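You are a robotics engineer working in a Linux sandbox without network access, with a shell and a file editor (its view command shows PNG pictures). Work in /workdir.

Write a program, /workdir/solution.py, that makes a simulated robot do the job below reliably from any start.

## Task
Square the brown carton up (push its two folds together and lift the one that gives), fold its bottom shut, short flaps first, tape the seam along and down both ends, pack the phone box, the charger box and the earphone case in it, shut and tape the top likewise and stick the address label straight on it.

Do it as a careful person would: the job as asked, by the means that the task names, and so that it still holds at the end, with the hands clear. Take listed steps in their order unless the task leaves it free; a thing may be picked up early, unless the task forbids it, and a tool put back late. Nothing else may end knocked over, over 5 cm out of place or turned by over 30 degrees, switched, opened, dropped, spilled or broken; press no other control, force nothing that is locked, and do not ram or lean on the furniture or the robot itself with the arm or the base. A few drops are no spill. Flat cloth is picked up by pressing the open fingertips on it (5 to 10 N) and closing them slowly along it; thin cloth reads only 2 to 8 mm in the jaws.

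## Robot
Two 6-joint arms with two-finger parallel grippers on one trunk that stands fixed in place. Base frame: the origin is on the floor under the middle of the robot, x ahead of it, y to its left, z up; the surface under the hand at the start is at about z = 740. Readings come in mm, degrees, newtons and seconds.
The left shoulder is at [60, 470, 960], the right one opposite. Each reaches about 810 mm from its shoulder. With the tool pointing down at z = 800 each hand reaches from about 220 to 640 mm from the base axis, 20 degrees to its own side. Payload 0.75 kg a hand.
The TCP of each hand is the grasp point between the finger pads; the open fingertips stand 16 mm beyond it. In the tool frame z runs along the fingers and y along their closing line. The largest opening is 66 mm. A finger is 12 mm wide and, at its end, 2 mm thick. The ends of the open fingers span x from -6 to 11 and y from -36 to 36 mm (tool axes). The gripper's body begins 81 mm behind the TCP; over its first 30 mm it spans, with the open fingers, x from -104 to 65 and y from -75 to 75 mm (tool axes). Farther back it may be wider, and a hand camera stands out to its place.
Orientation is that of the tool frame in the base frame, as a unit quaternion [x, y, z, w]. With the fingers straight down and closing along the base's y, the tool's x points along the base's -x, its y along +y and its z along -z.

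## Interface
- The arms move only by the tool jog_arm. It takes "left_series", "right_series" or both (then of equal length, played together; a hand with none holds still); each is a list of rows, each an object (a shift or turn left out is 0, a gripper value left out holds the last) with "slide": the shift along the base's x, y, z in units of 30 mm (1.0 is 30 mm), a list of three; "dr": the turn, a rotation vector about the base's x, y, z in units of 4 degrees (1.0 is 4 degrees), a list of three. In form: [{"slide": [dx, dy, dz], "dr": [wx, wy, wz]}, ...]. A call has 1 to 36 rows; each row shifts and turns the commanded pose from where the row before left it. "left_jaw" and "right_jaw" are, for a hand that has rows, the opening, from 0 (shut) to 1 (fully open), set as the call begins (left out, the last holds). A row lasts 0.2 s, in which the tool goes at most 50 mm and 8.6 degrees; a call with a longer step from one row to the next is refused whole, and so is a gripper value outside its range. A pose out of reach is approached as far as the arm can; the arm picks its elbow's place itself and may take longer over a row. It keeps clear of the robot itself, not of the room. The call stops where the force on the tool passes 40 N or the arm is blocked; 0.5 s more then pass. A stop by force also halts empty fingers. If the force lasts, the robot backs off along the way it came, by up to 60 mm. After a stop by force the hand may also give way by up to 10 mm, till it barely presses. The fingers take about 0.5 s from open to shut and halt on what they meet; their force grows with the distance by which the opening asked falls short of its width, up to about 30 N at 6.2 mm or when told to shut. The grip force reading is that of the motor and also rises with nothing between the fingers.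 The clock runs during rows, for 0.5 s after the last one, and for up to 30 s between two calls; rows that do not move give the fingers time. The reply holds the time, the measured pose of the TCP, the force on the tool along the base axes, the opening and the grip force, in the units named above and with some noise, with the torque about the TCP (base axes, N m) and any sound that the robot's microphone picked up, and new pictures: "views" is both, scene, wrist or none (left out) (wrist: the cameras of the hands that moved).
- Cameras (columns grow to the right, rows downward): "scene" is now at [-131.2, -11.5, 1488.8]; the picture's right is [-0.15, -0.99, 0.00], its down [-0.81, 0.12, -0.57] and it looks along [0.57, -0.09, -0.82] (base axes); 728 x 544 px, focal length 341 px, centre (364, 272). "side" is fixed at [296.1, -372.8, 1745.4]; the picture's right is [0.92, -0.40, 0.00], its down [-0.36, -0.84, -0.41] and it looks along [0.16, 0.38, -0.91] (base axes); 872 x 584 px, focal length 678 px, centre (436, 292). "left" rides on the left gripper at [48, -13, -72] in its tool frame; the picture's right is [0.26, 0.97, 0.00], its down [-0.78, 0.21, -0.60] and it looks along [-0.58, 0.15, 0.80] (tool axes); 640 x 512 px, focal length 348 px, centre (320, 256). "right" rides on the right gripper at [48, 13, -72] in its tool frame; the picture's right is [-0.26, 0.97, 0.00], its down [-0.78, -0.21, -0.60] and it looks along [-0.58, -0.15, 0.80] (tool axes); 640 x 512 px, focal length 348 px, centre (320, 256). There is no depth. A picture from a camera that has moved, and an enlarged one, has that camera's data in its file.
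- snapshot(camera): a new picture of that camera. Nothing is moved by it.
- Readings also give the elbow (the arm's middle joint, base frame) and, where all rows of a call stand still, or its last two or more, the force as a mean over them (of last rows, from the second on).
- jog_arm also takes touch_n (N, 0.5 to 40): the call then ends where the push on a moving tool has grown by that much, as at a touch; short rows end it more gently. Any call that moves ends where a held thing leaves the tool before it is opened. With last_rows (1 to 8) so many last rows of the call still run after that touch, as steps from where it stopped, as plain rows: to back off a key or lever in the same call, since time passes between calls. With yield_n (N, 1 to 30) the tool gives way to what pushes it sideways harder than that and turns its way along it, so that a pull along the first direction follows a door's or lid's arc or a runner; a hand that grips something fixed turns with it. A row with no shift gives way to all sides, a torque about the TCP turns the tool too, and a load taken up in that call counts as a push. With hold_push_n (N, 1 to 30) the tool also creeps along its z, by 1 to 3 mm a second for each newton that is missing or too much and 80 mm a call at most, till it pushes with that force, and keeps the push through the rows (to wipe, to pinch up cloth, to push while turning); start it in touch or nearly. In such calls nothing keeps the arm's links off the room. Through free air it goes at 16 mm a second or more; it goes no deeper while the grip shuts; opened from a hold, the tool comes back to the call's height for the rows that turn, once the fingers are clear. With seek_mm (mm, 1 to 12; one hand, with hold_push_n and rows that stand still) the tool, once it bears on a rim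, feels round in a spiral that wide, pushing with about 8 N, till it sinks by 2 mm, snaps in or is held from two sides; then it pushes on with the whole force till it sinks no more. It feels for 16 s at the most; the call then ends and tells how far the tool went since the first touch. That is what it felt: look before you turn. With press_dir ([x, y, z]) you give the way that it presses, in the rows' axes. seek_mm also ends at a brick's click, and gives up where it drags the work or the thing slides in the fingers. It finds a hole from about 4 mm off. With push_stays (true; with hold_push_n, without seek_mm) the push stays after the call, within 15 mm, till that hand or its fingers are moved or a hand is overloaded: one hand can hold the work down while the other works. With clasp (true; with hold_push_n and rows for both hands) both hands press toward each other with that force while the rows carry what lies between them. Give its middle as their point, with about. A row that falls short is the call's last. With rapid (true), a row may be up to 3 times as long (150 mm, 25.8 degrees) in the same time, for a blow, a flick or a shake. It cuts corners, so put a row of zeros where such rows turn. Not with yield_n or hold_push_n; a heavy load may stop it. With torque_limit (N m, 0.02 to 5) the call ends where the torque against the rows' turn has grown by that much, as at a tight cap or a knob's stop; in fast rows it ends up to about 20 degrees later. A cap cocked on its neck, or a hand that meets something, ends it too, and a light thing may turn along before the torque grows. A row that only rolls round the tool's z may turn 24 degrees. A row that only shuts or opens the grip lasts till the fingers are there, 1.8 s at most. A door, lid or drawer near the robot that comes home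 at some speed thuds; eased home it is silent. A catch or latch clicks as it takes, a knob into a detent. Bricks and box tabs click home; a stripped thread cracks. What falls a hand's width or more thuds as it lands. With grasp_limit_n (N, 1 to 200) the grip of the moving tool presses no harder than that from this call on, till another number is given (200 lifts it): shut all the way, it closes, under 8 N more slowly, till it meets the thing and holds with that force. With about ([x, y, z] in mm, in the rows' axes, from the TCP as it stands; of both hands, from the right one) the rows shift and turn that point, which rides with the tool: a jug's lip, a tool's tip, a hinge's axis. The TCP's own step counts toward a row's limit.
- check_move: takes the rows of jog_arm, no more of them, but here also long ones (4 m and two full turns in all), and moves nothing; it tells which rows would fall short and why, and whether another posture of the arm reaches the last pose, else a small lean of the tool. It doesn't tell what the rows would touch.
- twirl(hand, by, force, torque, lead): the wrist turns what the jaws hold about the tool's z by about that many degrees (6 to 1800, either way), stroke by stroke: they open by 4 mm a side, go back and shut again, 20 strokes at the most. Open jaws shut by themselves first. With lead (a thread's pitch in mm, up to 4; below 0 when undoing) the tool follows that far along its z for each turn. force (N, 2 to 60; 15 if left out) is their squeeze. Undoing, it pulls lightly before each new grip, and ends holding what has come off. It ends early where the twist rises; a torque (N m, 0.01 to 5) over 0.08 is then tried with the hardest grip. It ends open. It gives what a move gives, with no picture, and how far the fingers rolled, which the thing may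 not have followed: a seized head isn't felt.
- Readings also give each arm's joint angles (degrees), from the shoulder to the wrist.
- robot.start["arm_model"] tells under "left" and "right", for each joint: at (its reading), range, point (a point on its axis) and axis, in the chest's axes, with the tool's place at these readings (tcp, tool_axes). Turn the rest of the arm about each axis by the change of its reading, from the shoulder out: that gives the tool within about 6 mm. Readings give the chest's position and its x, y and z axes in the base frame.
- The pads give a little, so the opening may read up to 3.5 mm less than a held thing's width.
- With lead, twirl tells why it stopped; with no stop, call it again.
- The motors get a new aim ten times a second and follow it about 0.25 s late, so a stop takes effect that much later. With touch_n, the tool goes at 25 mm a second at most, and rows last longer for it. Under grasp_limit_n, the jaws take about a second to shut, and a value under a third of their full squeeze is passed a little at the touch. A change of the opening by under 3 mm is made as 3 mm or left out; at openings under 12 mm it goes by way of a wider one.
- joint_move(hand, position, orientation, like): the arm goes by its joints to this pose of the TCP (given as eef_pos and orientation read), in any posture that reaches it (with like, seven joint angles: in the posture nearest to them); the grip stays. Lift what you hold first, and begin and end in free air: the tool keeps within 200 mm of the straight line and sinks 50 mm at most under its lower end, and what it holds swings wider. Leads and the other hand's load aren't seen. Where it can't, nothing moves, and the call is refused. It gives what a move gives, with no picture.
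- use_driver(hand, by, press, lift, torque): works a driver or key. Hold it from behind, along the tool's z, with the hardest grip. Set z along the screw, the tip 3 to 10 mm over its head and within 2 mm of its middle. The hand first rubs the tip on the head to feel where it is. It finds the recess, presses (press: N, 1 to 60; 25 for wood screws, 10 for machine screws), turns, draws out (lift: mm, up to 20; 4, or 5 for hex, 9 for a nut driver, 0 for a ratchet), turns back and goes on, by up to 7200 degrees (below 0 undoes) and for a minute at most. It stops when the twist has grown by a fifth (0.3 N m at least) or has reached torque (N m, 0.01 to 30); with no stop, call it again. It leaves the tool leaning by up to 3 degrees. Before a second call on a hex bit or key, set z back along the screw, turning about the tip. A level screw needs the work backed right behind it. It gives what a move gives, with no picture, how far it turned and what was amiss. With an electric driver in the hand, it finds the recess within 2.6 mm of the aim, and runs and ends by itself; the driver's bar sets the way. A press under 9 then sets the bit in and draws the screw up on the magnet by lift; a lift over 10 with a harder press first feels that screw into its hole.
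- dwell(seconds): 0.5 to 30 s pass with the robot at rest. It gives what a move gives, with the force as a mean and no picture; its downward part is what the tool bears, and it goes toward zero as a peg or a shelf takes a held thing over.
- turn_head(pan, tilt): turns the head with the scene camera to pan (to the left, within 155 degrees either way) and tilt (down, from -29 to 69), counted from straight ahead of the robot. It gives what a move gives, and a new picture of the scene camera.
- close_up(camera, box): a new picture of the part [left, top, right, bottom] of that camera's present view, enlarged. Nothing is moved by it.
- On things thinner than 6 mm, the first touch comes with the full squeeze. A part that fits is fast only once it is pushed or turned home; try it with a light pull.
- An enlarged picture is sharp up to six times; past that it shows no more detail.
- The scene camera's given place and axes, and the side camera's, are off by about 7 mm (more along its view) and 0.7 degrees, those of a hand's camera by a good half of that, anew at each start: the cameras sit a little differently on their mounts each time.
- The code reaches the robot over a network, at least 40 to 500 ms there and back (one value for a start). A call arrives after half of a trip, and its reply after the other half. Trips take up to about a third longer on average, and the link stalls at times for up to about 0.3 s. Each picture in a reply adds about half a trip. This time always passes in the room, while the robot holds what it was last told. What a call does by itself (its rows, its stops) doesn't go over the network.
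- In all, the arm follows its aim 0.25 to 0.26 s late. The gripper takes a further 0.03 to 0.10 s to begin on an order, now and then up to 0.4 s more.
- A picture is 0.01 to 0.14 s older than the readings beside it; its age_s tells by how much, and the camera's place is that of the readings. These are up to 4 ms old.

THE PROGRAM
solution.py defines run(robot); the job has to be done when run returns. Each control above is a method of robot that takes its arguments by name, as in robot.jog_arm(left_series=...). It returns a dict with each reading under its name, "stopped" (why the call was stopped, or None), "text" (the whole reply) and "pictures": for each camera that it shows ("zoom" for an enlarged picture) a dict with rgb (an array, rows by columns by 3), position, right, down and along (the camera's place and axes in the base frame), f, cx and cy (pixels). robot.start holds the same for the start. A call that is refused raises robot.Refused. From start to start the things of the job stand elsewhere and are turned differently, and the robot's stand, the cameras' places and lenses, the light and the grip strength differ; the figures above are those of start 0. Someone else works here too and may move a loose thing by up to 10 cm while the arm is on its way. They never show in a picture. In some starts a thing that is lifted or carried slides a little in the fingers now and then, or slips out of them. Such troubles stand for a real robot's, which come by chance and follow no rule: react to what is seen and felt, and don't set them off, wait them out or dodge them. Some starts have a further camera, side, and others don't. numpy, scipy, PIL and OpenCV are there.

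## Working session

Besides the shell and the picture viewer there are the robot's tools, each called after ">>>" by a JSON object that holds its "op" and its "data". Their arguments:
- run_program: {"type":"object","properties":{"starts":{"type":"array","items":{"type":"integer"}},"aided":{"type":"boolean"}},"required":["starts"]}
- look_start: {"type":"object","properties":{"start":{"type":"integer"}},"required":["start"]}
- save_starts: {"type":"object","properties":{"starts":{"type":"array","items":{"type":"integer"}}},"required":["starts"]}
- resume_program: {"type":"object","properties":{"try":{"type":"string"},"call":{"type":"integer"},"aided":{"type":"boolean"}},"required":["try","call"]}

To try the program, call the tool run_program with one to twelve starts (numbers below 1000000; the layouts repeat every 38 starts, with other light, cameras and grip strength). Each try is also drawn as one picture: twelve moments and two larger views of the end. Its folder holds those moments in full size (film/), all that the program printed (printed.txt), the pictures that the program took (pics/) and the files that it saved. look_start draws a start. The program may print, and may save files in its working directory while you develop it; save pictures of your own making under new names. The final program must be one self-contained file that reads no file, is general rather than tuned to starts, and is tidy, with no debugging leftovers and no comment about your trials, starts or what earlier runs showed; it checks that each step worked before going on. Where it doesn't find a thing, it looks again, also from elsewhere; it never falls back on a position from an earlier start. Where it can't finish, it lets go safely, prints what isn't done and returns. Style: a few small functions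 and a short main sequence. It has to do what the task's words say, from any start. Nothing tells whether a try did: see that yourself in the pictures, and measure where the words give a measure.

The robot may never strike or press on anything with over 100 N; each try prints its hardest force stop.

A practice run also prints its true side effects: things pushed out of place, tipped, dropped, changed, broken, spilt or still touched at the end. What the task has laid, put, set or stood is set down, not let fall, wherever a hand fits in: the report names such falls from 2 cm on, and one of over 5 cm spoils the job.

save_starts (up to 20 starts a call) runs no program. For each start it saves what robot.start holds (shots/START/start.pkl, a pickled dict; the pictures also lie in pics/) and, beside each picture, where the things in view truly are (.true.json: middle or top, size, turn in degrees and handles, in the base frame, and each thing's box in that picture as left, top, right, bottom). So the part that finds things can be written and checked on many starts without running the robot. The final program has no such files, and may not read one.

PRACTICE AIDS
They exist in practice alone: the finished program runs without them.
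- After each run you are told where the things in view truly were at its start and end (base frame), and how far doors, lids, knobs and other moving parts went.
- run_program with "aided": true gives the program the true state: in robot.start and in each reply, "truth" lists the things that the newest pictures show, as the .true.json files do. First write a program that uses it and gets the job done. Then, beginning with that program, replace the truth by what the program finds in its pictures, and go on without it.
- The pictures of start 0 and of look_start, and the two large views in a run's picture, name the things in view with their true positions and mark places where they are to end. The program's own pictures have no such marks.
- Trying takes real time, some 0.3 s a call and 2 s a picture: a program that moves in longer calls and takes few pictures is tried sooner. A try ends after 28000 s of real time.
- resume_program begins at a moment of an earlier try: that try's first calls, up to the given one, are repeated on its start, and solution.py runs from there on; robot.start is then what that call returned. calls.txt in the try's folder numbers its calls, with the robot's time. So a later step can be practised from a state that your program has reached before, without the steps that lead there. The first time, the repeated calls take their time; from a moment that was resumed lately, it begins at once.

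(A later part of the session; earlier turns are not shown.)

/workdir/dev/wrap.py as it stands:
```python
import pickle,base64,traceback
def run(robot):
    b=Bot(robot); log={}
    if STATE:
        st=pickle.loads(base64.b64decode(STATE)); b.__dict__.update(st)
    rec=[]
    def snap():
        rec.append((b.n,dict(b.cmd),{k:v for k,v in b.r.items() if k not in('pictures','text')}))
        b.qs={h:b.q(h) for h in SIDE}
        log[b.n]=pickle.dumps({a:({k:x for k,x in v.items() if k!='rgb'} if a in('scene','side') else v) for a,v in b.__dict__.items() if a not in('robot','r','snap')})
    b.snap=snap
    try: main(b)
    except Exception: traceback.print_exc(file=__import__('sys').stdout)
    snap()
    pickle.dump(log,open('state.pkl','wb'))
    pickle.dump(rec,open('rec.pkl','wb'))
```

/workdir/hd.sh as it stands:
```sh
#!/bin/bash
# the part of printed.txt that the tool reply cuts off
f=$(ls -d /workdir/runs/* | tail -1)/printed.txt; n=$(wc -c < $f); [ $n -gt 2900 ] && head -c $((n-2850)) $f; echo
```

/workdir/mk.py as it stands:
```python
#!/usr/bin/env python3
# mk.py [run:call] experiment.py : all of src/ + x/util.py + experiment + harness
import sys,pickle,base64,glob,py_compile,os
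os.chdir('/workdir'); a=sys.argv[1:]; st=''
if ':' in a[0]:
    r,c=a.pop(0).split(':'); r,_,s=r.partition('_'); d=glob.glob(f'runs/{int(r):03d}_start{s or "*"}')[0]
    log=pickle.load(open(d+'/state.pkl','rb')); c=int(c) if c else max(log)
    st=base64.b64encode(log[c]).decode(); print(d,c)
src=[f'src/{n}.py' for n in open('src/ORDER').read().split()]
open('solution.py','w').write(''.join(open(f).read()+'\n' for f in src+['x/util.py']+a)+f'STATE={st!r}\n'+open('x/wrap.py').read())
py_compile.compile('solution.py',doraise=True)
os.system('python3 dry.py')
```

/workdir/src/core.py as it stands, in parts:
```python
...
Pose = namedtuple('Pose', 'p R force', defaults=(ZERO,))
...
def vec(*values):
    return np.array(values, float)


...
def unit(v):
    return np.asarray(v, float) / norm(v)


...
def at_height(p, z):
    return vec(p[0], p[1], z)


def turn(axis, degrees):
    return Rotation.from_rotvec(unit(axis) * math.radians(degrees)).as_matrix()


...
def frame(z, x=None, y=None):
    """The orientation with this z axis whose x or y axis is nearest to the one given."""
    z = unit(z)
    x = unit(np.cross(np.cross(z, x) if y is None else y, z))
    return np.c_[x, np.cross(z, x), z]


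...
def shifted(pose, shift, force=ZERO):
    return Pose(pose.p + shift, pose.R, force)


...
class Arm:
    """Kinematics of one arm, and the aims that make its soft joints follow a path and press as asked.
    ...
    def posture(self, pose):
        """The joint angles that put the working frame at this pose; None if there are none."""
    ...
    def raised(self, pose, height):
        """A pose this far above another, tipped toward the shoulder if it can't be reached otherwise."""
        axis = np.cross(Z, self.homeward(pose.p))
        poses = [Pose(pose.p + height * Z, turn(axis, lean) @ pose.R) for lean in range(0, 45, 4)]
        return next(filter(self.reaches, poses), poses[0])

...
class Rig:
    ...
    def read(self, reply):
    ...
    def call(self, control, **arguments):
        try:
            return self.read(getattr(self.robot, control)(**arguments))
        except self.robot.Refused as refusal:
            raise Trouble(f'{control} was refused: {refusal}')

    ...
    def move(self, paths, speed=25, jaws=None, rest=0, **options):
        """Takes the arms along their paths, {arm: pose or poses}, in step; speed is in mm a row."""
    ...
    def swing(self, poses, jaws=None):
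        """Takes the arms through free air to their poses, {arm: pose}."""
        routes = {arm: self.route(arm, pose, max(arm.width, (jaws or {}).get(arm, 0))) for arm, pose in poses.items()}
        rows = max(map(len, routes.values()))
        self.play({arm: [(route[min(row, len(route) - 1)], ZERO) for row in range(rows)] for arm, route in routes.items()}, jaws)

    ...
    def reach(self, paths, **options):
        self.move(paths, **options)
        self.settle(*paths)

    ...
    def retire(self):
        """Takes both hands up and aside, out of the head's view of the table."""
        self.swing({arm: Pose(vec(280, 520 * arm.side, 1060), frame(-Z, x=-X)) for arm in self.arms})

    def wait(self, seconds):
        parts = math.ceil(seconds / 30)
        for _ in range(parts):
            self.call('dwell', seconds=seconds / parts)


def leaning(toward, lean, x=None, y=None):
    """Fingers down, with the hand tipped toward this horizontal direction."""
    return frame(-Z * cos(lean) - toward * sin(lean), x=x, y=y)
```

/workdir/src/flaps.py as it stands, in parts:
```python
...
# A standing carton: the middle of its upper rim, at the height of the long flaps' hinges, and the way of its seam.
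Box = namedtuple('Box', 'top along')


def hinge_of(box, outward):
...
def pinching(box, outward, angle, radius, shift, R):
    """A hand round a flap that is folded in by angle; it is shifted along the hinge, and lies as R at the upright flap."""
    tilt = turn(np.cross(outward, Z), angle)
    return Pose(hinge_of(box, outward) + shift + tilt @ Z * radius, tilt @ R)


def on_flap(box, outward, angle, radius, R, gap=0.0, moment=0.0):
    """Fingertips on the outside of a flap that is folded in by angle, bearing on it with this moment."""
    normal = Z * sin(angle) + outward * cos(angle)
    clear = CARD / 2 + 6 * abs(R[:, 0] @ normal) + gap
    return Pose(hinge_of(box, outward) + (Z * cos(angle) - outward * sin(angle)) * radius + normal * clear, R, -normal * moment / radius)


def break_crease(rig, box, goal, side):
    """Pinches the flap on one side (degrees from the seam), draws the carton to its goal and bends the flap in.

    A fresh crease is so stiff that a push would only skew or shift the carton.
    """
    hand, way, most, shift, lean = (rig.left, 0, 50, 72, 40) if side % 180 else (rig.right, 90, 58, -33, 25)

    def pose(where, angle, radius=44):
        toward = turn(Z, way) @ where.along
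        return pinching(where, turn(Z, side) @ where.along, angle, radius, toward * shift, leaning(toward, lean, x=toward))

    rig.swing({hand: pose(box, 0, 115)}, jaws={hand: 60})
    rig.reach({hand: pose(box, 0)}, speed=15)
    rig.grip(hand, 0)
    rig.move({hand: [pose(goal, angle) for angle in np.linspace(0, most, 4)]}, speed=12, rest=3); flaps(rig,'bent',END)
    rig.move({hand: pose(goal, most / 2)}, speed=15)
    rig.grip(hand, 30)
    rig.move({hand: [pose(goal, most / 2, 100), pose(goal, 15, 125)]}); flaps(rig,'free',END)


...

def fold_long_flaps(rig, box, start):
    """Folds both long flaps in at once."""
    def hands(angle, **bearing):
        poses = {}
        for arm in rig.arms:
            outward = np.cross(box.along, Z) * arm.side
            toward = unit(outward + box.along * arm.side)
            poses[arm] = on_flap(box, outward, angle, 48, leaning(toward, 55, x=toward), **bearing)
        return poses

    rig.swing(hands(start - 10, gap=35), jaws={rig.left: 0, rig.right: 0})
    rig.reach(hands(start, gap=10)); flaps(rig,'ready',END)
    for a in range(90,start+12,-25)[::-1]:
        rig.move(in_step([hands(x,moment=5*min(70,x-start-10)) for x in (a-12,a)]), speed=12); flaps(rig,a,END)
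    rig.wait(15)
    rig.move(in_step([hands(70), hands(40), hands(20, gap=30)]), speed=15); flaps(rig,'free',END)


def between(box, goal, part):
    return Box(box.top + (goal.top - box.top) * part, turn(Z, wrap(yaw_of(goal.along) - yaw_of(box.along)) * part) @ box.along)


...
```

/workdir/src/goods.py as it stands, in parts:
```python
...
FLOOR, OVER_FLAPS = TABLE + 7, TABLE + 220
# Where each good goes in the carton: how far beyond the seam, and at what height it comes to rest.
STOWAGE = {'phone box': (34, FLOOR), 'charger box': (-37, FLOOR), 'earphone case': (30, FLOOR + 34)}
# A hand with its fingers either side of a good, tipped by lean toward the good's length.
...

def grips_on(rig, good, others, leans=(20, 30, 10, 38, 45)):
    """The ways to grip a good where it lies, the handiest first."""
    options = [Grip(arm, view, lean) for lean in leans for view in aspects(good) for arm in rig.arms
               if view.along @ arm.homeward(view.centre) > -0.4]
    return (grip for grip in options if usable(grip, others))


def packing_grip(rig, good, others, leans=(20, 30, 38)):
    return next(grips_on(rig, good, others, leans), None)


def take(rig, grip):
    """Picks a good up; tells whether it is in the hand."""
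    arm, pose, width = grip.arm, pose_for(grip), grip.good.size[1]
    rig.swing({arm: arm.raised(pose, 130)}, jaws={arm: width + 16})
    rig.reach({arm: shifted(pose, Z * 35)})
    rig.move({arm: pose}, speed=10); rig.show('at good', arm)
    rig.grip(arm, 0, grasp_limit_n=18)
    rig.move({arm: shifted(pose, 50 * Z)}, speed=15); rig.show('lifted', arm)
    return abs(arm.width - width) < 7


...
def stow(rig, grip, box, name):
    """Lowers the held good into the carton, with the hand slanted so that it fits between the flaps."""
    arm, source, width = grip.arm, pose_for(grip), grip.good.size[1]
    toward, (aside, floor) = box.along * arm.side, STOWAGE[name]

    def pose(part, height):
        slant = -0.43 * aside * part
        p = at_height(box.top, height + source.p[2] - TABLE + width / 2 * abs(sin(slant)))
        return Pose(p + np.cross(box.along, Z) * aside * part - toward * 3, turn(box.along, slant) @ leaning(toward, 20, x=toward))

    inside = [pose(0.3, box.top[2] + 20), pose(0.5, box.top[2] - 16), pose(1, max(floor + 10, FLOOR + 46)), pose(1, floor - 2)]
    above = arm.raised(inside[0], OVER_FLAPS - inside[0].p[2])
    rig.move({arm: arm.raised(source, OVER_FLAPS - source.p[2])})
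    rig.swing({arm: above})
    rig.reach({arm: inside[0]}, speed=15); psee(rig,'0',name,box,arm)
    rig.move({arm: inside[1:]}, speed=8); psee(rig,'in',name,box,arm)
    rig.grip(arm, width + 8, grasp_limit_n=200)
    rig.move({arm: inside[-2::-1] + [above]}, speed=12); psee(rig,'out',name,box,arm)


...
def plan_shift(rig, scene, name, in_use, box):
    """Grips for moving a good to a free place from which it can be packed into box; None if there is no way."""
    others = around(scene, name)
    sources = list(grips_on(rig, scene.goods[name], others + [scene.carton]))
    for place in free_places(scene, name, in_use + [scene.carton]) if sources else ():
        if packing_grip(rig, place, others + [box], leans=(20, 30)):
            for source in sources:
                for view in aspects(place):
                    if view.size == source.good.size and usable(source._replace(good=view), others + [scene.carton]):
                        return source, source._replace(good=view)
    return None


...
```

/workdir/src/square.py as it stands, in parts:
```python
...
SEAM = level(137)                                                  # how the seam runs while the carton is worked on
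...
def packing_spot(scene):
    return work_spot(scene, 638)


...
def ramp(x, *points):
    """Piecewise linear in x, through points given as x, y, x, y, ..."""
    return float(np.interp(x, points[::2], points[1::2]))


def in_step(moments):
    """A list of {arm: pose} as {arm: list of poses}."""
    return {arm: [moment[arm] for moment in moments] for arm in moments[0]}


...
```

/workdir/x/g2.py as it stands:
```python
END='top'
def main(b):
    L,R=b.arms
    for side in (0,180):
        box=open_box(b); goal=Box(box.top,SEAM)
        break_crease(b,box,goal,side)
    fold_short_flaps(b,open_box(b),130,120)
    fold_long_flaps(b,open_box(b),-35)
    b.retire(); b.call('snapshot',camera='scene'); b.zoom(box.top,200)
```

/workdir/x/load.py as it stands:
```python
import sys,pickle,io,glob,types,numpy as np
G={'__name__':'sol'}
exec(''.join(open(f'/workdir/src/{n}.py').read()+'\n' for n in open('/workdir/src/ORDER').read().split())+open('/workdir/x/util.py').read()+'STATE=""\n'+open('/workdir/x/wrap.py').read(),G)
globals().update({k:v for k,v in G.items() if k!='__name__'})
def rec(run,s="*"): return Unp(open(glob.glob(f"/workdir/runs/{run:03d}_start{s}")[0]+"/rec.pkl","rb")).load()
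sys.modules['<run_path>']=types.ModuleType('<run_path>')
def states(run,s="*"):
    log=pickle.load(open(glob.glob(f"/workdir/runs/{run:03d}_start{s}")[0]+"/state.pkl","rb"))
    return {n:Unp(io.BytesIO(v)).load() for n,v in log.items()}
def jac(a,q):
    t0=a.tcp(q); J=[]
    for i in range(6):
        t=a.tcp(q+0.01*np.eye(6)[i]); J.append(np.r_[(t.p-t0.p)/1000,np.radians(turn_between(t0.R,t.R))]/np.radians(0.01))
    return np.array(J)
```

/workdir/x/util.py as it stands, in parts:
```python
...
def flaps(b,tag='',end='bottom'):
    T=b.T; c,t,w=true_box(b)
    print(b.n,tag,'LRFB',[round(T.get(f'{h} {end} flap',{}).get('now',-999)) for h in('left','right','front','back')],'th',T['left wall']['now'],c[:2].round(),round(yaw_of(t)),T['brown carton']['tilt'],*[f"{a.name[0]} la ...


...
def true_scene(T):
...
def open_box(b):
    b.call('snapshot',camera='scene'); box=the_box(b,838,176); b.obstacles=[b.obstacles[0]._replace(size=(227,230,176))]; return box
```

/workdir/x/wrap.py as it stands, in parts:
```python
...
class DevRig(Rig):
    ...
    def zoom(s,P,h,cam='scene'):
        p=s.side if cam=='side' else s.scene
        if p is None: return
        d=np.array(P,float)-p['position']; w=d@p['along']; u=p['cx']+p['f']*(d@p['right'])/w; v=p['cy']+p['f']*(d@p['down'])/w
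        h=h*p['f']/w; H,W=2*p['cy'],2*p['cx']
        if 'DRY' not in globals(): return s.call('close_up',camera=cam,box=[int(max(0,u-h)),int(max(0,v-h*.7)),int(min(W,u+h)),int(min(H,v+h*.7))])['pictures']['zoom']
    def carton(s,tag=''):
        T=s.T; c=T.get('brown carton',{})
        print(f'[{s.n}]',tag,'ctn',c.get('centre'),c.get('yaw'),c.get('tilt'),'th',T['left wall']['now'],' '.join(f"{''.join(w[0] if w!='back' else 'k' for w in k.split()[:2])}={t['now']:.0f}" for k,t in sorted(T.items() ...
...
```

```bash
cd /workdir
python3 - <<'E'
s=open('src/goods.py').read()
s=s.replace("""# Where each good goes in the carton: how far beyond the seam, and at what height it comes to rest.
STOWAGE = {'phone box': (34, FLOOR), 'charger box': (-37, FLOOR), 'earphone case': (30, FLOOR + 34)}""","""# Where each good goes in the carton: how far along the seam, how far beyond it, and at what height it comes to rest.
STOWAGE = {'phone box': (-26, 34, FLOOR), 'charger box': (-10, -37, FLOOR), 'earphone case': (-3, 30, FLOOR + 34)}""")
s=s.replace("    toward, (aside, floor) = box.along * arm.side, STOWAGE[name]\n","    t, (along, aside, floor) = box.along, STOWAGE[name]\n")
s=s.replace("return Pose(p + np.cross(box.along, Z) * aside * part - toward * 3, turn(box.along, slant) @ leaning(toward, 20, x=toward))","return Pose(p + t * ramp(part, 0.3, -10, 1, along) + np.cross(t, Z) * aside * part, turn(t, slant) @ leaning(t, 20, x=t))")
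open('src/goods.py','w').write(s)
s=open('src/flaps.py').read()
a=s.index("def break_crease"); b=s.index("def fold_long_flaps")
s=s[:a]+'''def break_crease(rig, box, goal, side, start=0, most=58):
    """Pinches the flap on one side (degrees from the seam), draws the carton to its goal and bends the flap in.

    A fresh crease is so stiff that a push would only skew or shift the carton.
    """
    hand, way, shift, lean = (rig.left, 0, 82, 45) if side % 180 else (rig.right, 90, -33, 25)

    def pose(where, angle, radius=44):
        toward = turn(Z, way) @ where.along
        return pinching(where, turn(Z, side) @ where.along, angle, radius, toward * shift, leaning(toward, lean, x=toward))

    rig.swing({hand: pose(box, start, 115)}, jaws={hand: 60})
    rig.reach({hand: pose(box, start)}, speed=15)
    rig.grip(hand, 0)
    rig.move({hand: [pose(goal, angle) for angle in np.linspace(start, most, 5)]}, speed=12, rest=3); flaps(rig,'bent',END)
    rig.move({hand: pose(goal, most / 2)}, speed=15)
    rig.grip(hand, 30)
    rig.move({hand: [pose(goal, most / 2, 100), pose(goal, 15, 125)]}); flaps(rig,'free',END)


def on_short_flap(box, arm, angle, radius, **bearing):
    outward = box.along * arm.side
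    return on_flap(box, outward, angle, radius, leaning(outward, ramp(angle, 60, 19 + 5 * arm.side, 135, 14), x=box.along), **bearing)


def fold_short_flaps(rig, box, depths):
    """Folds both short flaps in at once, and creases them past level, to these angles, so that they stay down."""
    def hands(angle, radius, **bearing):
        return {arm: on_short_flap(box, arm, min(angle, depth), radius, **bearing) for arm, depth in zip(rig.arms, depths)}

    rig.swing({arm: arm.raised(pose, 45) for arm, pose in hands(0, 55, gap=15).items()}, jaws={rig.left: 66, rig.right: 66})
    rig.reach(hands(0, 55, gap=15))
    rig.move(in_step([hands(angle, 55, moment=3.2 * (angle - 15)) for angle in (15, 40, 65, 90)]), speed=12, rest=2)
    rig.move(in_step([hands(65, 55), hands(40, 55, gap=6)]), speed=15)
    rig.reach(hands(40, 32, gap=6), jaws={rig.left: 0, rig.right: 0}, rest=2)
    rig.move(in_step([hands(angle, 32, moment=3.2 * (angle - 40)) for angle in (65, 90, 115, max(depths))]), speed=12); flaps(rig,'deep',END)
    rig.wait(25)
    rig.move(in_step([hands(110, 32), hands(70, 32), hands(45, 32, gap=30)]), speed=15); flaps(rig,'free',END)


def hold_short_flap(rig, box, angle, **bearing):
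    """The right hand on its short flap, off the seam so as to leave room for the far long flap."""
    return {rig.right: shifted(on_short_flap(box, rig.right, angle, 45, **bearing), np.cross(Z, box.along) * 30)}


'''+s[b:]
s=s.replace("def fold_long_flaps(rig, box, start):","def fold_long_flaps(rig, box):").replace("hands(start - 10, gap=35)","hands(0, gap=35)").replace("hands(start, gap=10)","hands(10, gap=10)").replace("range(90,start+12,-25)[::-1]","(40,65,90)").replace("5*min(70,x-start-10)","5*(x-20)")
open('src/flaps.py','w').write(s)
open('x/g2.py','w').write('''END='top'
def main(b):
    L,R=b.arms
    for name in list(STOWAGE)[:2]:
        box=open_box(b); sc=true_scene(b.T)
        grip=packing_grip(b,sc.goods[name],sc.feeder+b.obstacles)
        take(b,grip); stow(b,grip,box,name)
    b.retire()
    for side in (0,180):
        box=open_box(b); goal=Box(at_height(packing_spot(sc),838),SEAM)
        break_crease(b,box,goal,side)
    fold_short_flaps(b,open_box(b),(142,125))
    box=open_box(b)
    b.reach(hold_short_flap(b,box,70,gap=15)); b.move(hold_short_flap(b,box,100),speed=10); flaps(b,'held',END)
    break_crease(b,box,box,270,-30,70)
    b.move(hold_short_flap(b,box,70,gap=90)); flaps(b,'let go',END)
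    b.swing({R:Pose(vec(380,-400,1000),frame(-Z,x=-X))})
    break_crease(b,open_box(b),goal,90,-30,65)
    fold_long_flaps(b,open_box(b))
    b.retire(); b.call('snapshot',camera='scene'); b.zoom(box.top,200)
''')
E
./mk.py 93:235 x/g2.py
```

```text
Traceback (most recent call last):
  File "solution.py", line 987, in main
    break_crease(b,box,box,270,-30,70)
    ~~~~~~~~~~~~^^^^^^^^^^^^^^^^^^^^^^
  File "solution.py", line 686, in break_crease
    rig.move({hand: [pose(goal, angle) for angle in np.linspace(start, most, 5)]}, speed=12, rest=3); flaps(rig,'bent',END)
    ~~~~~~~~^^^^^^^^^^^^^^^^^^^^^^^^^^^^^^^^^^^^^^^^^^^^^^^^^^^^^^^^^^^^^^^^^^^^^^^^^^^^^^^^^^^^^^^^
  File "solution.py", line 275, in move
    track.append((arm.solve(pose, near=track[-1][0]), pose.force))
                  ~~~~~~~~~^^^^^^^^^^^^^^^^^^^^^^^^^
  File "solution.py", line 170, in solve
    raise Trouble(f'the {self.name} hand cannot reach {np.round(pose.p)}')
sol.Trouble: the left hand cannot reach [369.  38. 879.]
[291] end L[375.  44. 876.] lag[0. 0. 0.] F[6. 0. 3.] w30 R[ 399. -151.  830.] lag[0. 0. 0.] F[ 6. -1.  2.] w30

dry left: [-13. -25.  30. -22.  18. -83.] .. [ 70.  68. 120. 108.  94.  38.] right: [-13. -25.  54. -75.  35. -51.] .. [ 66.  38. 112.  81.  96.  75.]
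runs/093_start25 235  left stow:586 [ 39. -13.  61.  23.] [ 51. -12.  71.  25.]
  left stow:587 [ 30. -22.  67.  23.] [ 39. -12.  73.  26.]
  left stow:588 [ 32. -22.  67.  26.] [ 32. -22.  67.  26.]
  left stow:589 [ 30. -22.  59.  23.] [ 53. -12.  73.  26.]
  left stow:586 [42. -3. 56. 22.] [54. -3. 66. 23.]
  left stow:587 [43. -2. 46. 16.] [52. 11. 64. 22.]
  left stow:589 [42. -3. 47. 16.] [55. 10. 66. 23.]
```

```bash
cd /workdir && python3 - <<'E'
s=open('src/goods.py').read()
s=s.replace("'charger box': (-10, -37, FLOOR), 'earphone case': (-3, 30, FLOOR + 34)","'charger box': (-18, -37, FLOOR), 'earphone case': (-5, 30, FLOOR + 34)")
s=s.replace("leaning(t, 20, x=t))","leaning(t, 28, x=t))").replace("ramp(part, 0.3, -10, 1, along)","ramp(part, 0.3, -15, 1, along)")
s=s.replace("leans=(20, 30, 10, 38, 45)","leans=(20, 28, 10, 38, 45)").replace("leans=(20, 30, 38))","leans=(28, 20, 38))").replace("leans=(20, 30))","leans=(28, 20))")
open('src/goods.py','w').write(s)
s=open('src/flaps.py').read()
s=s.replace("np.cross(Z, box.along) * 30)}","np.cross(box.along, Z) * 30)}").replace("room for the far long flap","room for the near long flap")
open('src/flaps.py','w').write(s)
s=open('x/g2.py').read()
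s=s.replace("box,box,270,-30,70","box,box,90,-30,70").replace("goal,90,-30,65","goal,270,-30,56")
open('x/g2.py','w').write(s)
E
./mk.py 93:235 x/g2.py
```

```text
Traceback (most recent call last):
  File "solution.py", line 987, in main
    break_crease(b,box,box,90,-30,70)
    ~~~~~~~~~~~~^^^^^^^^^^^^^^^^^^^^^
  File "solution.py", line 686, in break_crease
    rig.move({hand: [pose(goal, angle) for angle in np.linspace(start, most, 5)]}, speed=12, rest=3); flaps(rig,'bent',END)
    ~~~~~~~~^^^^^^^^^^^^^^^^^^^^^^^^^^^^^^^^^^^^^^^^^^^^^^^^^^^^^^^^^^^^^^^^^^^^^^^^^^^^^^^^^^^^^^^^
  File "solution.py", line 275, in move
    track.append((arm.solve(pose, near=track[-1][0]), pose.force))
                  ~~~~~~~~~^^^^^^^^^^^^^^^^^^^^^^^^^
  File "solution.py", line 170, in solve
    raise Trouble(f'the {self.name} hand cannot reach {np.round(pose.p)}')
sol.Trouble: the left hand cannot reach [271. -71. 876.]
[291] end L[ 243. -102.  876.] lag[0. 0. 0.] F[6. 0. 3.] w30 R[ 439. -106.  830.] lag[0. 0. 0.] F[ 6. -1.  2.] w30

dry left: [ -13.  -25.   49.  -59.   22. -105.] .. [ 91.  60. 124.  64.  94.  61.] right: [-13. -25.  54. -75.  35. -51.] .. [ 66.  43. 112.  81.  96.  76.]
runs/093_start25 235
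```

```bash
cd /workdir && cat > tmp/s.py <<'E'
exec(open('x/load.py').read())
L=Arm('left')
for side in (90,270):
 for way in (1,-1):
  for lean in (0,10,20,30,40,55):
    for shift in (40,):
      out=[]
      for top in (vec(372,-87,838),vec(420,-57,838),vec(372,-106,912)):
        box=Box(top,SEAM); t=SEAM*way
        Q=[L.posture(pinching(box,turn(Z,side)@SEAM,a,44,SEAM*shift,leaning(t,lean,x=SEAM))) for a in np.linspace(-30 if top[2]<900 else 0,70 if top[2]<900 else 55,11)]
        ok=[q for q in Q if q is not None]
        out.append(f'{len(ok)}'+(f' q3>{min(q[2] for q in ok):.0f} q5>{min(q[4] for q in ok):.0f} q4<{max(abs(q[3]) for q in ok):.0f} q6<{max(abs(q[5]) for q in ok):.0f}' if ok else ''))
      if way==1 or lean==10: print(side,way*lean,shift,*out,sep=' | ')
E
python3 tmp/s.py
```

```text
90 | 0 | 40 | 5 q3>34 q5>75 q4<72 q6<21 | 5 q3>30 q5>82 q4<70 q6<19 | 1 q3>34 q5>83 q4<55 q6<3
90 | 10 | 40 | 7 q3>36 q5>59 q4<80 q6<32 | 7 q3>40 q5>64 q4<76 q6<30 | 6 q3>32 q5>66 q4<58 q6<19
90 | 20 | 40 | 9 q3>30 q5>43 q4<91 q6<43 | 9 q3>42 q5>48 q4<86 q6<40 | 9 q3>35 q5>51 q4<64 q6<27
90 | 30 | 40 | 10 q3>41 q5>28 q4<106 q6<56 | 11 q3>42 q5>31 q4<99 q6<52 | 11 q3>44 q5>35 q4<75 q6<34
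90 | 40 | 40 | 11 q3>49 q5>11 q4<125 q6<71 | 11 q3>60 q5>15 q4<116 q6<66 | 11 q3>61 q5>20 q4<95 q6<44
90 | 55 | 40 | 10 q3>70 q5>13 q4<164 q6<166 | 10 q3>78 q5>10 q4<156 q6<164 | 9 q3>77 q5>9 q4<162 q6<114
90 | -10 | 40 | 0 | 0 | 0
270 | 0 | 40 | 4 q3>32 q5>84 q4<30 q6<12 | 3 q3>30 q5>92 q4<30 q6<6 | 0
270 | 10 | 40 | 7 q3>35 q5>66 q4<33 q6<22 | 8 q3>32 q5>71 q4<41 q6<19 | 1 q3>31 q5>91 q4<2 q6<13
270 | 20 | 40 | 10 q3>33 q5>49 q4<60 q6<31 | 10 q3>45 q5>53 q4<62 q6<30 | 7 q3>34 q5>69 q4<38 q6<21
270 | 30 | 40 | 11 q3>51 q5>33 q4<72 q6<41 | 11 q3>60 q5>36 q4<75 q6<40 | 11 q3>46 q5>51 q4<61 q6<30
270 | 40 | 40 | 11 q3>67 q5>17 q4<80 q6<53 | 11 q3>74 q5>19 q4<84 q6<52 | 11 q3>65 q5>35 q4<68 q6<40
270 | 55 | 40 | 11 q3>86 q5>9 q4<161 q6<165 | 11 q3>91 q5>8 q4<167 q6<156 | 11 q3>84 q5>17 q4<86 q6<70
270 | -10 | 40 | 0 | 0 | 0
```

```bash
cd /workdir && python3 - <<'E'
s=open('src/flaps.py').read()
a=s.index("def break_crease"); b=s.index("def on_short_flap")
s=s[:a]+'''def flap_grip(rig, box, side, angle, radius=44):
    """A hand round the flap on one side (degrees from the seam), as {arm: pose}."""
    arm, way, shift, lean = (rig.left, 0, 72, 38) if side % 180 else (rig.right, 90, -33, 25)
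    toward = turn(Z, way) @ box.along
    return {arm: pinching(box, turn(Z, side) @ box.along, angle, radius, toward * shift, leaning(toward, lean, x=toward))}


def bend_flap(rig, box, goal, side, start, end):
    """Pinches a flap, draws the carton to its goal and bends the flap in.

    A fresh crease is so stiff that a push would only skew or shift the carton.
    """
    (arm, above), = flap_grip(rig, box, side, start, 115).items()
    rig.swing({arm: above}, jaws={arm: 60})
    rig.reach(flap_grip(rig, box, side, start), speed=15)
    rig.grip(arm, 0)
    rig.move(in_step([flap_grip(rig, goal, side, angle) for angle in np.linspace(start, end, 5)]), speed=12, rest=3); flaps(rig,'bent',END)


def release_flap(rig, box, side, angle):
    (arm, sprung), = flap_grip(rig, box, side, angle).items()
    rig.move({arm: sprung}, speed=15)
    rig.grip(arm, 30)
    rig.move(in_step([flap_grip(rig, box, side, angle, 100), flap_grip(rig, box, side, 15, 125)])); flaps(rig,'free',END)


def break_crease(rig, box, goal, side):
    bend = 50 if side % 180 else 58
    bend_flap(rig, box, goal, side, 0, bend)
    release_flap(rig, goal, side, bend / 2)


'''+s[b:]
a=s.index("def hold_short_flap"); b=s.index("def between")
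s=s[:a]+'''def on_long_flap(box, arm, angle, **bearing):
    outward = np.cross(box.along, Z) * arm.side
    toward = unit(outward + box.along * arm.side)
    return on_flap(box, outward, angle, 48, leaning(toward, 55, x=toward), **bearing)


def tuck_short_flap(rig, box):
    """Brings the long flaps over the right short flap, which stands too high for them unless it is held down."""
    left, right = rig.arms

    def holding(angle, gap=0.0):
        return {right: shifted(on_short_flap(box, right, angle, 45, gap=gap), np.cross(Z, box.along) * 30)}

    def pushing(angle, **bearing):
        push = on_long_flap(box._replace(top=box.top + box.along * 30), right, angle, **bearing)
        return {right: push, left: flap_grip(rig, box, 270, 50)[left]._replace(force=-0.7 * at_height(push.force, 0))}

    rig.reach(holding(70, gap=15))
    rig.move(holding(100), speed=10); flaps(rig,'held',END)
    bend_flap(rig, box, box, 270, SPREAD, 50)
    rig.move(holding(70, gap=90)); flaps(rig,'let go',END)
    rig.swing({right: pushing(SPREAD - 10, gap=35)[right]})
    rig.reach({right: pushing(SPREAD, gap=10)[right]})
    for a in (0,30,60,85):
        rig.move(in_step([pushing(angle, moment=min(200, 4 * (angle - SPREAD))) for angle in (a-15,a)]), speed=12); flaps(rig,a,END)
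    rig.wait(15)
    rig.move(in_step([pushing(60), pushing(30), pushing(10, gap=30)]), speed=15); flaps(rig,'near',END)
    release_flap(rig, box, 270, 25)


def fold_long_flaps(rig, box):
    """Folds both long flaps in at once."""
    def hands(angle, **bearing):
        return {arm: on_long_flap(box, arm, angle, **bearing) for arm in rig.arms}

    rig.swing(hands(0, gap=35), jaws={rig.left: 0, rig.right: 0})
    rig.reach(hands(10, gap=10)); flaps(rig,'ready',END)
    for a in (40,65,90):
        rig.move(in_step([hands(x,moment=5*(x-20)) for x in (a-12,a)]), speed=12); flaps(rig,a,END)
    rig.wait(20)
    rig.move(in_step([hands(70), hands(40), hands(20, gap=30)]), speed=15); flaps(rig,'free',END)


'''+s[b:]
s=s.replace("Box = namedtuple('Box', 'top along')\n","Box = namedtuple('Box', 'top along')\nSPREAD = -30    # how the long flaps stand while the carton is packed\n")
open('src/flaps.py','w').write(s)
s=open('x/g2.py').read()
a=s.index("    box=open_box(b)\n    b.reach(hold"); b=s.index("    fold_long_flaps")
s=s[:a]+"    tuck_short_flap(b,open_box(b))\n"+s[b:]
open('x/g2.py','w').write(s)
E
./mk.py 93:235 x/g2.py
```

```text
dry left: [ -13.  -25.   49.  -68.   15. -106.] .. [ 78.  60. 124.  82.  94.  57.] right: [ -13.  -25.   54.  -75.   35. -150.] .. [ 66.  38. 145.  99.  97.  76.]
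runs/093_start25 235
```

>>> {"op": "resume_program", "data": {"try": "093_start25", "call": 235, "aided": true}}

```text
start 25: the program ran to its end; ended at 822 s after 102 calls; force stops 1, the hardest at 40 N; side effects: post carton back top is still touched; post carton front top is still touched; picture: runs/096_start25/film.png
truly, at the start (base frame, mm): brown carton middle [430.0, -145.0, 742.0], turned -90.0 degrees; phone box middle [320.0, 80.0, 757.0], turned -88.0 degrees; brown carton inside top [388.0, -145.0, 818.0], turned -90.0 degrees; charger box middle [396.0, 152.0, 757.0], turned 4.0 degrees; earphone case middle [604.0, -40.0, 752.0], turned -114.0 degrees; address label middle [585.0, 80.0, 815.0], turned -90.0 degrees; brown carton back wall middle [430.0, -295.0, 751.0], turned to 178.0 degrees (shut 90.0, open 0.0); brown carton back top flap middle [516.0, -295.0, 751.0], turned to 0.0 degrees (shut 90.0, open 0.0); brown carton back bottom flap middle [344.0, -295.0, 751.0], turned to 0.0 degrees (shut 90.0, open 0.0); brown carton front top flap middle [516.0, -145.0, 742.0], turned to 0.0 degrees (shut 90.0, open 0.0); brown carton left wall middle [430.0, -110.0, 748.0], turned to 2.0 degrees (shut 90.0, open 0.0); brown carton left top flap middle [512.0, -110.0, 748.0], turned to 0.0 degrees (shut 90.0, open 0.0); brown carton front bottom flap middle [344.0, -145.0, 742.0], turned to 0.0 degrees (shut 90.0, open 0.0); brown carton left bottom flap middle [348.0, -110.0, 748.0], turned to 0.0 degrees (shut 90.0, open 0.0); blue tape gun middle [464.0, -543.0, 769.0], turned 5.0 degrees; yellow test lead middle [325.0, 336.0, 743.0]
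truly, at the end (base frame, mm): brown carton middle [355.0, -100.0, 790.0], turned 128.0 degrees; phone box middle [470.0, -50.0, 776.0], turned -57.0 degrees; brown carton inside top [415.0, -52.0, 748.0], turned 128.0 degrees; charger box middle [397.0, -84.0, 763.0], turned 38.0 degrees; earphone case middle [604.0, -40.0, 752.0], turned -114.0 degrees; address label middle [585.0, 80.0, 815.0], turned -90.0 degrees; brown carton back top flap middle [467.0, -18.0, 873.0], turned to 22.5 degrees (shut 90.0, open 0.0); brown carton front top flap middle [356.0, -99.0, 876.0], turned to 2.3 degrees (shut 90.0, open 0.0); brown carton back wall middle [479.0, -9.0, 790.0], turned to 87.9 degrees (shut 90.0, open 0.0); brown carton right top flap middle [369.0, 3.0, 842.0], turned to 77.6 degrees (shut 90.0, open 0.0); brown carton left top flap middle [464.0, -111.0, 836.0], turned to 87.7 degrees (shut 90.0, open 0.0); brown carton back bottom flap middle [449.0, -33.0, 742.0], turned to 89.9 degrees (shut 90.0, open 0.0); brown carton right wall middle [347.0, 33.0, 790.0], turned to 92.1 degrees (shut 90.0, open 0.0); brown carton front bottom flap middle [385.0, -76.0, 742.0], turned to 89.9 degrees (shut 90.0, open 0.0); brown carton left wall middle [486.0, -142.0, 790.0], turned to 92.1 degrees (shut 90.0, open 0.0); brown carton right bottom flap middle [370.0, 3.0, 746.0], turned to 89.7 degrees (shut 90.0, open 0.0)
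truly, parts that move: brown carton back wall turns from 90 (shut) to 0 (open) degrees: 178 at the start, 87.4 to 178 on the way, 87.9 at the end; brown carton back top flap turns from 90 (shut) to 0 (open) degrees: 0 at the start, -28.8 to 50.8 on the way, 22.5 at the end; brown carton back bottom flap turns from 90 (shut) to 0 (open) degrees: 0 at the start, 0 to 90.3 on the way, 89.9 at the end; brown carton front top flap turns from 90 (shut) to 0 (open) degrees: 0 at the start, -32.8 to 2.3 on the way, 2.3 at the end; brown carton left wall turns from 90 (shut) to 0 (open) degrees: 2 at the start, 2 to 92.5 on the way, 92.1 at the end; brown carton left top flap turns from 90 (shut) to 0 (open) degrees: 0 at the start, -0.3 to 111.5 on the way, 87.7 at the end; brown carton front bottom flap turns from 90 (shut) to 0 (open) degrees: 0 at the start, 0 to 90.2 on the way, 89.9 at the end; brown carton left bottom flap turns from 90 (shut) to 0 (open) degrees: 0 at the start, 0 to 90 on the way, 89.7 at the end
B [111, 111, -32, -29] th 87.4 [379. -92.] 136 90 l lag[  6.  -1. -16.] F17 r lag[-2. -2. -3.] F19
304 free LRFB [67, 67, -32, -29] th 87.4 [379. -92.] 136 90 l lag[ 0.  0. -1.] F12 r lag[-0.  1. -8.] F5
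310 held LRFB [95, 67, -32, -29] th 87.4 [379. -92.] 136 90 l lag[-0.  0. -1.] F8 r lag[ 1.  2. -2.] F5
317 bent LRFB [102, 69, -32, 14] th 92.5 [ 385. -100.] 138 85 l lag[ 11.  18. -21.] F22 r lag[4. 1. 1.] F4
318 let go LRFB [102, 69, -32, 15] th 92.5 [ 385. -101.] 139 84 l lag[ 12.  16. -21.] F18 r lag[-4. -1.  1.] F6
321 0 LRFB [102, 75, 0, 21] th 92.5 [390. -97.] 139 86 l lag[ 12.  20. -15.] F11 r lag[-1. -6.  6.] F21
322 30 LRFB [102, 76, 0, 22] th 92.5 [409. -82.] 142 88 l lag[ 17.  42. -10.] F15 r lag[ 5. -6.  6.] F32
323 60 LRFB [102, 76, 0, 23] th 92.5 [418. -75.] 143 89 l lag[19. 52. -9.] F15 r lag[  1. -12.  12.] F31
324 85 LRFB [102, 77, 0, 25] th 92.5 [422. -72.] 143 89 l lag[18. 56. -7.] F12 r lag[ -2. -15.  13.] F29
326 near LRFB [89, 85, -11, 51] th 92.5 [389. -83.] 142 89 l lag[ 4. 10. -3.] F7 r lag[-3.  2. -3.] F9
329 free LRFB [88, 77, -11, 23] th 92.4 [387. -79.] 140 90 l lag[-1.  1.  1.] F12 r lag[-2.  1. -4.] F8
335 ready LRFB [88, 77, -9, 23] th 92.4 [393. -72.] 140 91 l lag[ 0.  0. -1.] F11 r lag[-0.  2. -3.] F3
336 40 LRFB [88, 77, 1, 24] th 92.4 [410. -60.] 132 90 l lag[10. 49. -9.] F17 r lag[-5. -2. -4.] F22
STOP 337 stopped in row 2 (right hand): the force on the tool passed its limit at 40 N (the readings are from after the
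Traceback (most recent call last):
  File "solution.py", line 763, in fold_long_flaps
    rig.move(in_step([hands(x,moment=5*(x-20)) for x in (a-12,a)]), speed=12); flaps(rig,a,END)
    ~~~~~~~~^^^^^^^^^^^^^^^^^^^^^^^^^^^^^^^^^^^^^^^^^^^^^^^^^^^^^^^^^^^^^^^^^
  File "solution.py", line 277, in move
    self.play({arm: track[1:] + track[-1:] * rest for arm, track in tracks.items()}, jaws, **options)
    ~~~~~~~~~^^^^^^^^^^^^^^^^^^^^^^^^^^^^^^^^^^^^^^^^^^^^^^^^^^^^^^^^^^^^^^^^^^^^^^^^^^^^^^^^^^^^^^^^
  File "solution.py", line 1045, in play
    Rig.play(s,*a,**k); s.snap()
    ~~~~~~~~^^^^^^^^^^
  File "solution.py", line 321, in play
    raise Trouble(reply['stopped'] or 'an arm was in its own way or the other one\'s')
<run_path>.Trouble: stopped in row 2 (right hand): the force on the tool passed its limit at 40 N (the readings are from after the stop); the commanded pose is now the measured one
[337] end L[473. -12. 880.] lag[0. 0. 0.] F[ 1. -0. -0.] w0 R[ 356. -104.  881.] lag[0. 0. 0.] F[ 2.  2. -0.] w0
```

```bash
cd /workdir && ./hd.sh
```

```text
[242] at good L[317. 146. 755.] lag[-3.  1.  1.] F[ 1. -1.  4.] w66
[244] lifted L[310. 147. 803.] lag[ 4. -0.  3.] F[-0.  0. -8.] w33
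250 0 phone [-14 10 897] tilt 84 box [0 0] 138 LRFB [0, 0, -32, -29] lag [0 0 -5] 33
251 in phone [-26 27 790] tilt 74 box [0 0] 138 LRFB [0, 0, -32, -29] lag [0 2 -4] 33
253 out phone [-24 33 776] tilt 90 box [-1 2] 137 LRFB [0, 0, -32, -29] lag [0 1 -6] 66
[260] at good L[395. 153. 756.] lag[ 1. -1.  0.] F[-2.  2.  4.] w66
[262] lifted L[399. 149. 811.] lag[-3.  3. -5.] F[ 1. -1. -8.] w49
266 0 charg [-16 -11 879] tilt 3 box [0 0] 137 LRFB [0, 0, -32, -29] lag [0 1 1] 49
267 in charg [-17 -36 778] tilt 14 box [-3 -2] 138 LRFB [0, 0, -33, -29] lag [3 1 -8] 48
269 out charg [-14 -35 763] tilt 4 box [-3 -4] 138 LRFB [0, 0, -32, -29] lag [3 1 -6] 58
278 bent LRFB [0, 54, -32, -29] th 87.4 [380. -89.] 137 89 l lag[ 0. -8. -2.
```

```bash
cd /workdir
python3 - <<'E'
s=open('src/goods.py').read()
s=s.replace("    rig.reach({arm: shifted(pose, Z * 35)})\n","    rig.reach({arm: shifted(pose, Z * 70)}); rig.call('snapshot',camera=arm.name)\n    rig.reach({arm: shifted(pose, Z * 30)}); rig.call('snapshot',camera=arm.name)\n")
open('src/goods.py','w').write(s)
s=open('x/g2.py').read()
s=s.replace("sc.feeder+b.obstacles)","sc.feeder+b.obstacles,(20,))")
open('x/g2.py','w').write(s)
E
./mk.py 93:235 x/g2.py
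```

```text
dry left: [ -13.  -25.   50.  -68.   15. -106.] .. [ 78.  60. 120.  82.  94.  57.] right: [ -13.  -25.   54.  -75.   35. -150.] .. [ 66.  38. 145.  99.  97.  76.]
runs/093_start25 235
```

>>> {"op": "resume_program", "data": {"try": "093_start25", "call": 235, "aided": true}}

```text
start 25: the program ran to its end; ended at 794 s after 101 calls; force stops 1, the hardest at 41 N; side effects: post carton back top is still touched; post carton front top is still touched; picture: runs/097_start25/film.png
truly, at the start (base frame, mm): brown carton middle [430.0, -145.0, 742.0], turned -90.0 degrees; phone box middle [320.0, 80.0, 757.0], turned -88.0 degrees; brown carton inside top [388.0, -145.0, 818.0], turned -90.0 degrees; charger box middle [396.0, 152.0, 757.0], turned 4.0 degrees; earphone case middle [604.0, -40.0, 752.0], turned -114.0 degrees; address label middle [585.0, 80.0, 815.0], turned -90.0 degrees; brown carton back wall middle [430.0, -295.0, 751.0], turned to 178.0 degrees (shut 90.0, open 0.0); brown carton back top flap middle [516.0, -295.0, 751.0], turned to 0.0 degrees (shut 90.0, open 0.0); brown carton back bottom flap middle [344.0, -295.0, 751.0], turned to 0.0 degrees (shut 90.0, open 0.0); brown carton front top flap middle [516.0, -145.0, 742.0], turned to 0.0 degrees (shut 90.0, open 0.0); brown carton left wall middle [430.0, -110.0, 748.0], turned to 2.0 degrees (shut 90.0, open 0.0); brown carton left top flap middle [512.0, -110.0, 748.0], turned to 0.0 degrees (shut 90.0, open 0.0); brown carton front bottom flap middle [344.0, -145.0, 742.0], turned to 0.0 degrees (shut 90.0, open 0.0); brown carton left bottom flap middle [348.0, -110.0, 748.0], turned to 0.0 degrees (shut 90.0, open 0.0); blue tape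 gun middle [464.0, -543.0, 769.0], turned 5.0 degrees; yellow test lead middle [325.0, 336.0, 743.0]
truly, at the end (base frame, mm): brown carton middle [354.0, -138.0, 790.0], turned 139.0 degrees; phone box middle [453.0, -70.0, 765.0], turned -43.0 degrees; brown carton inside top [404.0, -80.0, 748.0], turned 139.0 degrees; charger box middle [395.0, -120.0, 763.0], turned 44.0 degrees; earphone case middle [604.0, -40.0, 752.0], turned -114.0 degrees; address label middle [585.0, 80.0, 815.0], turned -90.0 degrees; brown carton front top flap middle [370.0, -119.0, 866.0], turned to 42.6 degrees (shut 90.0, open 0.0); brown carton right top flap middle [347.0, -31.0, 832.0], turned to 94.2 degrees (shut 90.0, open 0.0); brown carton back top flap middle [433.0, -41.0, 866.0], turned to 45.1 degrees (shut 90.0, open 0.0); brown carton right wall middle [318.0, -6.0, 790.0], turned to 88.8 degrees (shut 90.0, open 0.0); brown carton back wall middle [451.0, -20.0, 791.0], turned to 91.2 degrees (shut 90.0, open 0.0); brown carton left top flap middle [458.0, -128.0, 836.0], turned to 87.4 degrees (shut 90.0, open 0.0); brown carton right bottom flap middle [347.0, -30.0, 746.0], turned to 89.7 degrees (shut 90.0, open 0.0); brown carton front bottom flap middle [379.0, -109.0, 742.0], turned to 90.0 degrees (shut 90.0, open 0.0); brown carton back bottom flap middle [427.0, -48.0, 743.0], turned to 90.0 degrees (shut 90.0, open 0.0); brown carton left wall middle [487.0, -152.0, 790.0], turned to 88.8 degrees (shut 90.0, open 0.0)
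truly, parts that move: brown carton back wall turns from 90 (shut) to 0 (open) degrees: 178 at the start, 91.2 to 178 on the way, 91.2 at the end; brown carton back top flap turns from 90 (shut) to 0 (open) degrees: 0 at the start, -28.8 to 46 on the way, 45.1 at the end; brown carton back bottom flap turns from 90 (shut) to 0 (open) degrees: 0 at the start, 0 to 90.3 on the way, 90 at the end; brown carton front top flap turns from 90 (shut) to 0 (open) degrees: 0 at the start, -33.1 to 42.9 on the way, 42.6 at the end; brown carton left wall turns from 90 (shut) to 0 (open) degrees: 2 at the start, 2 to 88.8 on the way, 88.8 at the end; brown carton left top flap turns from 90 (shut) to 0 (open) degrees: 0 at the start, -0.6 to 132.9 on the way, 87.4 at the end; brown carton front bottom flap turns from 90 (shut) to 0 (open) degrees: 0 at the start, 0 to 90.2 on the way, 90 at the end; brown carton left bottom flap turns from 90 (shut) to 0 (open) degrees: 0 at the start, 0 to 90 on the way, 89.7 at the end
ox [-1 -3] 138 LRFB [0, 0, -32, -29] lag [0 1 -4] 58
292 bent LRFB [0, 55, -32, -29] th 87.4 [377. -90.] 137 90 l lag[-0. -4. -2.] F2 r lag[ 2.  2. -1.] F8
295 free LRFB [0, 27, -32, -29] th 87.4 [375. -91.] 139 90 l lag[-0. -4. -2.] F2 r lag[-2.  0. -4.] F6
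300 bent LRFB [56, 27, -32, -29] th 87.4 [377. -90.] 136 92 l lag[-0. -4. -2.] F1 r lag[-0. -0. -0.] F9
303 free LRFB [28, 26, -32, -29] th 87.4 [378. -94.] 136 90 l lag[-0. -4. -2.] F2 r lag[ 2.  0. -1.] F6
316 deep LRFB [132, 155, -32, -29] th 87.4 [378. -94.] 136 90 l lag[-3.  2.  4.] F8 r lag[ 3. -6.  5.] F9
318 free LRFB [80, 94, -32, -29] th 87.4 [377. -93.] 136 90 l lag[ 2.  1. -1.] F12 r lag[ 2. -1.  1.] F6
321 held LRFB [93, 94, -32, -29] th 87.4 [377. -93.] 136 90 l lag[ 1.  2. -2.] F11 r lag[ 3. -1. -3.] F4
328 bent LRFB [100, 94, -32, 45] th 87.4 [379. -96.] 135 86 l lag[ 0.  5. -3.] F12 r lag[ 1. -2. -1.] F4
329 let go LRFB [84, 94, -32, 45] th 87.4 [379. -96.] 135 86 l lag[ 1.  4. -4.] F10 r lag[-0. -2.  1.] F5
333 0 LRFB [84, 94, 2, 46] th 87.5 [385. -94.] 135 86 l lag[ 3. 11. -4.] F4 r lag[ 2. -0.  0.] F12
334 30 LRFB [86, 94, 25, 46] th 88.8 [391. -90.] 136 86 l lag[ 4. 15. -2.] F4 r lag[ 3.  1. -2.] F13
335 60 LRFB [87, 94, 43, 46] th 88.8 [394. -87.] 137 87 l lag[ 5. 20. -1.] F8 r lag[ 4.  1. -9.] F26
STOP 336 stopped in row 2 (right hand): the force on the tool passed its limit at 41 N (the readings are from after the
Traceback (most recent call last):
  File "solution.py", line 750, in tuck_short_flap
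    rig.move(in_step([pushing(angle, moment=min(200, 4 * (angle - SPREAD))) for angle in (a-15,a)]), speed=12); flaps(rig,a,END)
    ~~~~~~~~^^^^^^^^^^^^^^^^^^^^^^^^^^^^^^^^^^^^^^^^^^^^^^^^^^^^^^^^^^^^^^^^^^^^^^^^^^^^^^^^^^^^^^^^^^^^^^^^^^
  File "solution.py", line 277, in move
    self.play({arm: track[1:] + track[-1:] * rest for arm, track in tracks.items()}, jaws, **options)
    ~~~~~~~~~^^^^^^^^^^^^^^^^^^^^^^^^^^^^^^^^^^^^^^^^^^^^^^^^^^^^^^^^^^^^^^^^^^^^^^^^^^^^^^^^^^^^^^^^
  File "solution.py", line 1046, in play
    Rig.play(s,*a,**k); s.snap()
    ~~~~~~~~^^^^^^^^^^
  File "solution.py", line 321, in play
    raise Trouble(reply['stopped'] or 'an arm was in its own way or the other one\'s')
<run_path>.Trouble: stopped in row 2 (right hand): the force on the tool passed its limit at 41 N (the readings are from after the stop); the commanded pose is now the measured one
[336] end L[379.  10. 862.] lag[0. 0. 0.] F[-1. -1. -1.] w3 R[343. -93. 874.] lag[0. 0. 0.] F[ 1. -1.  2.] w0
```

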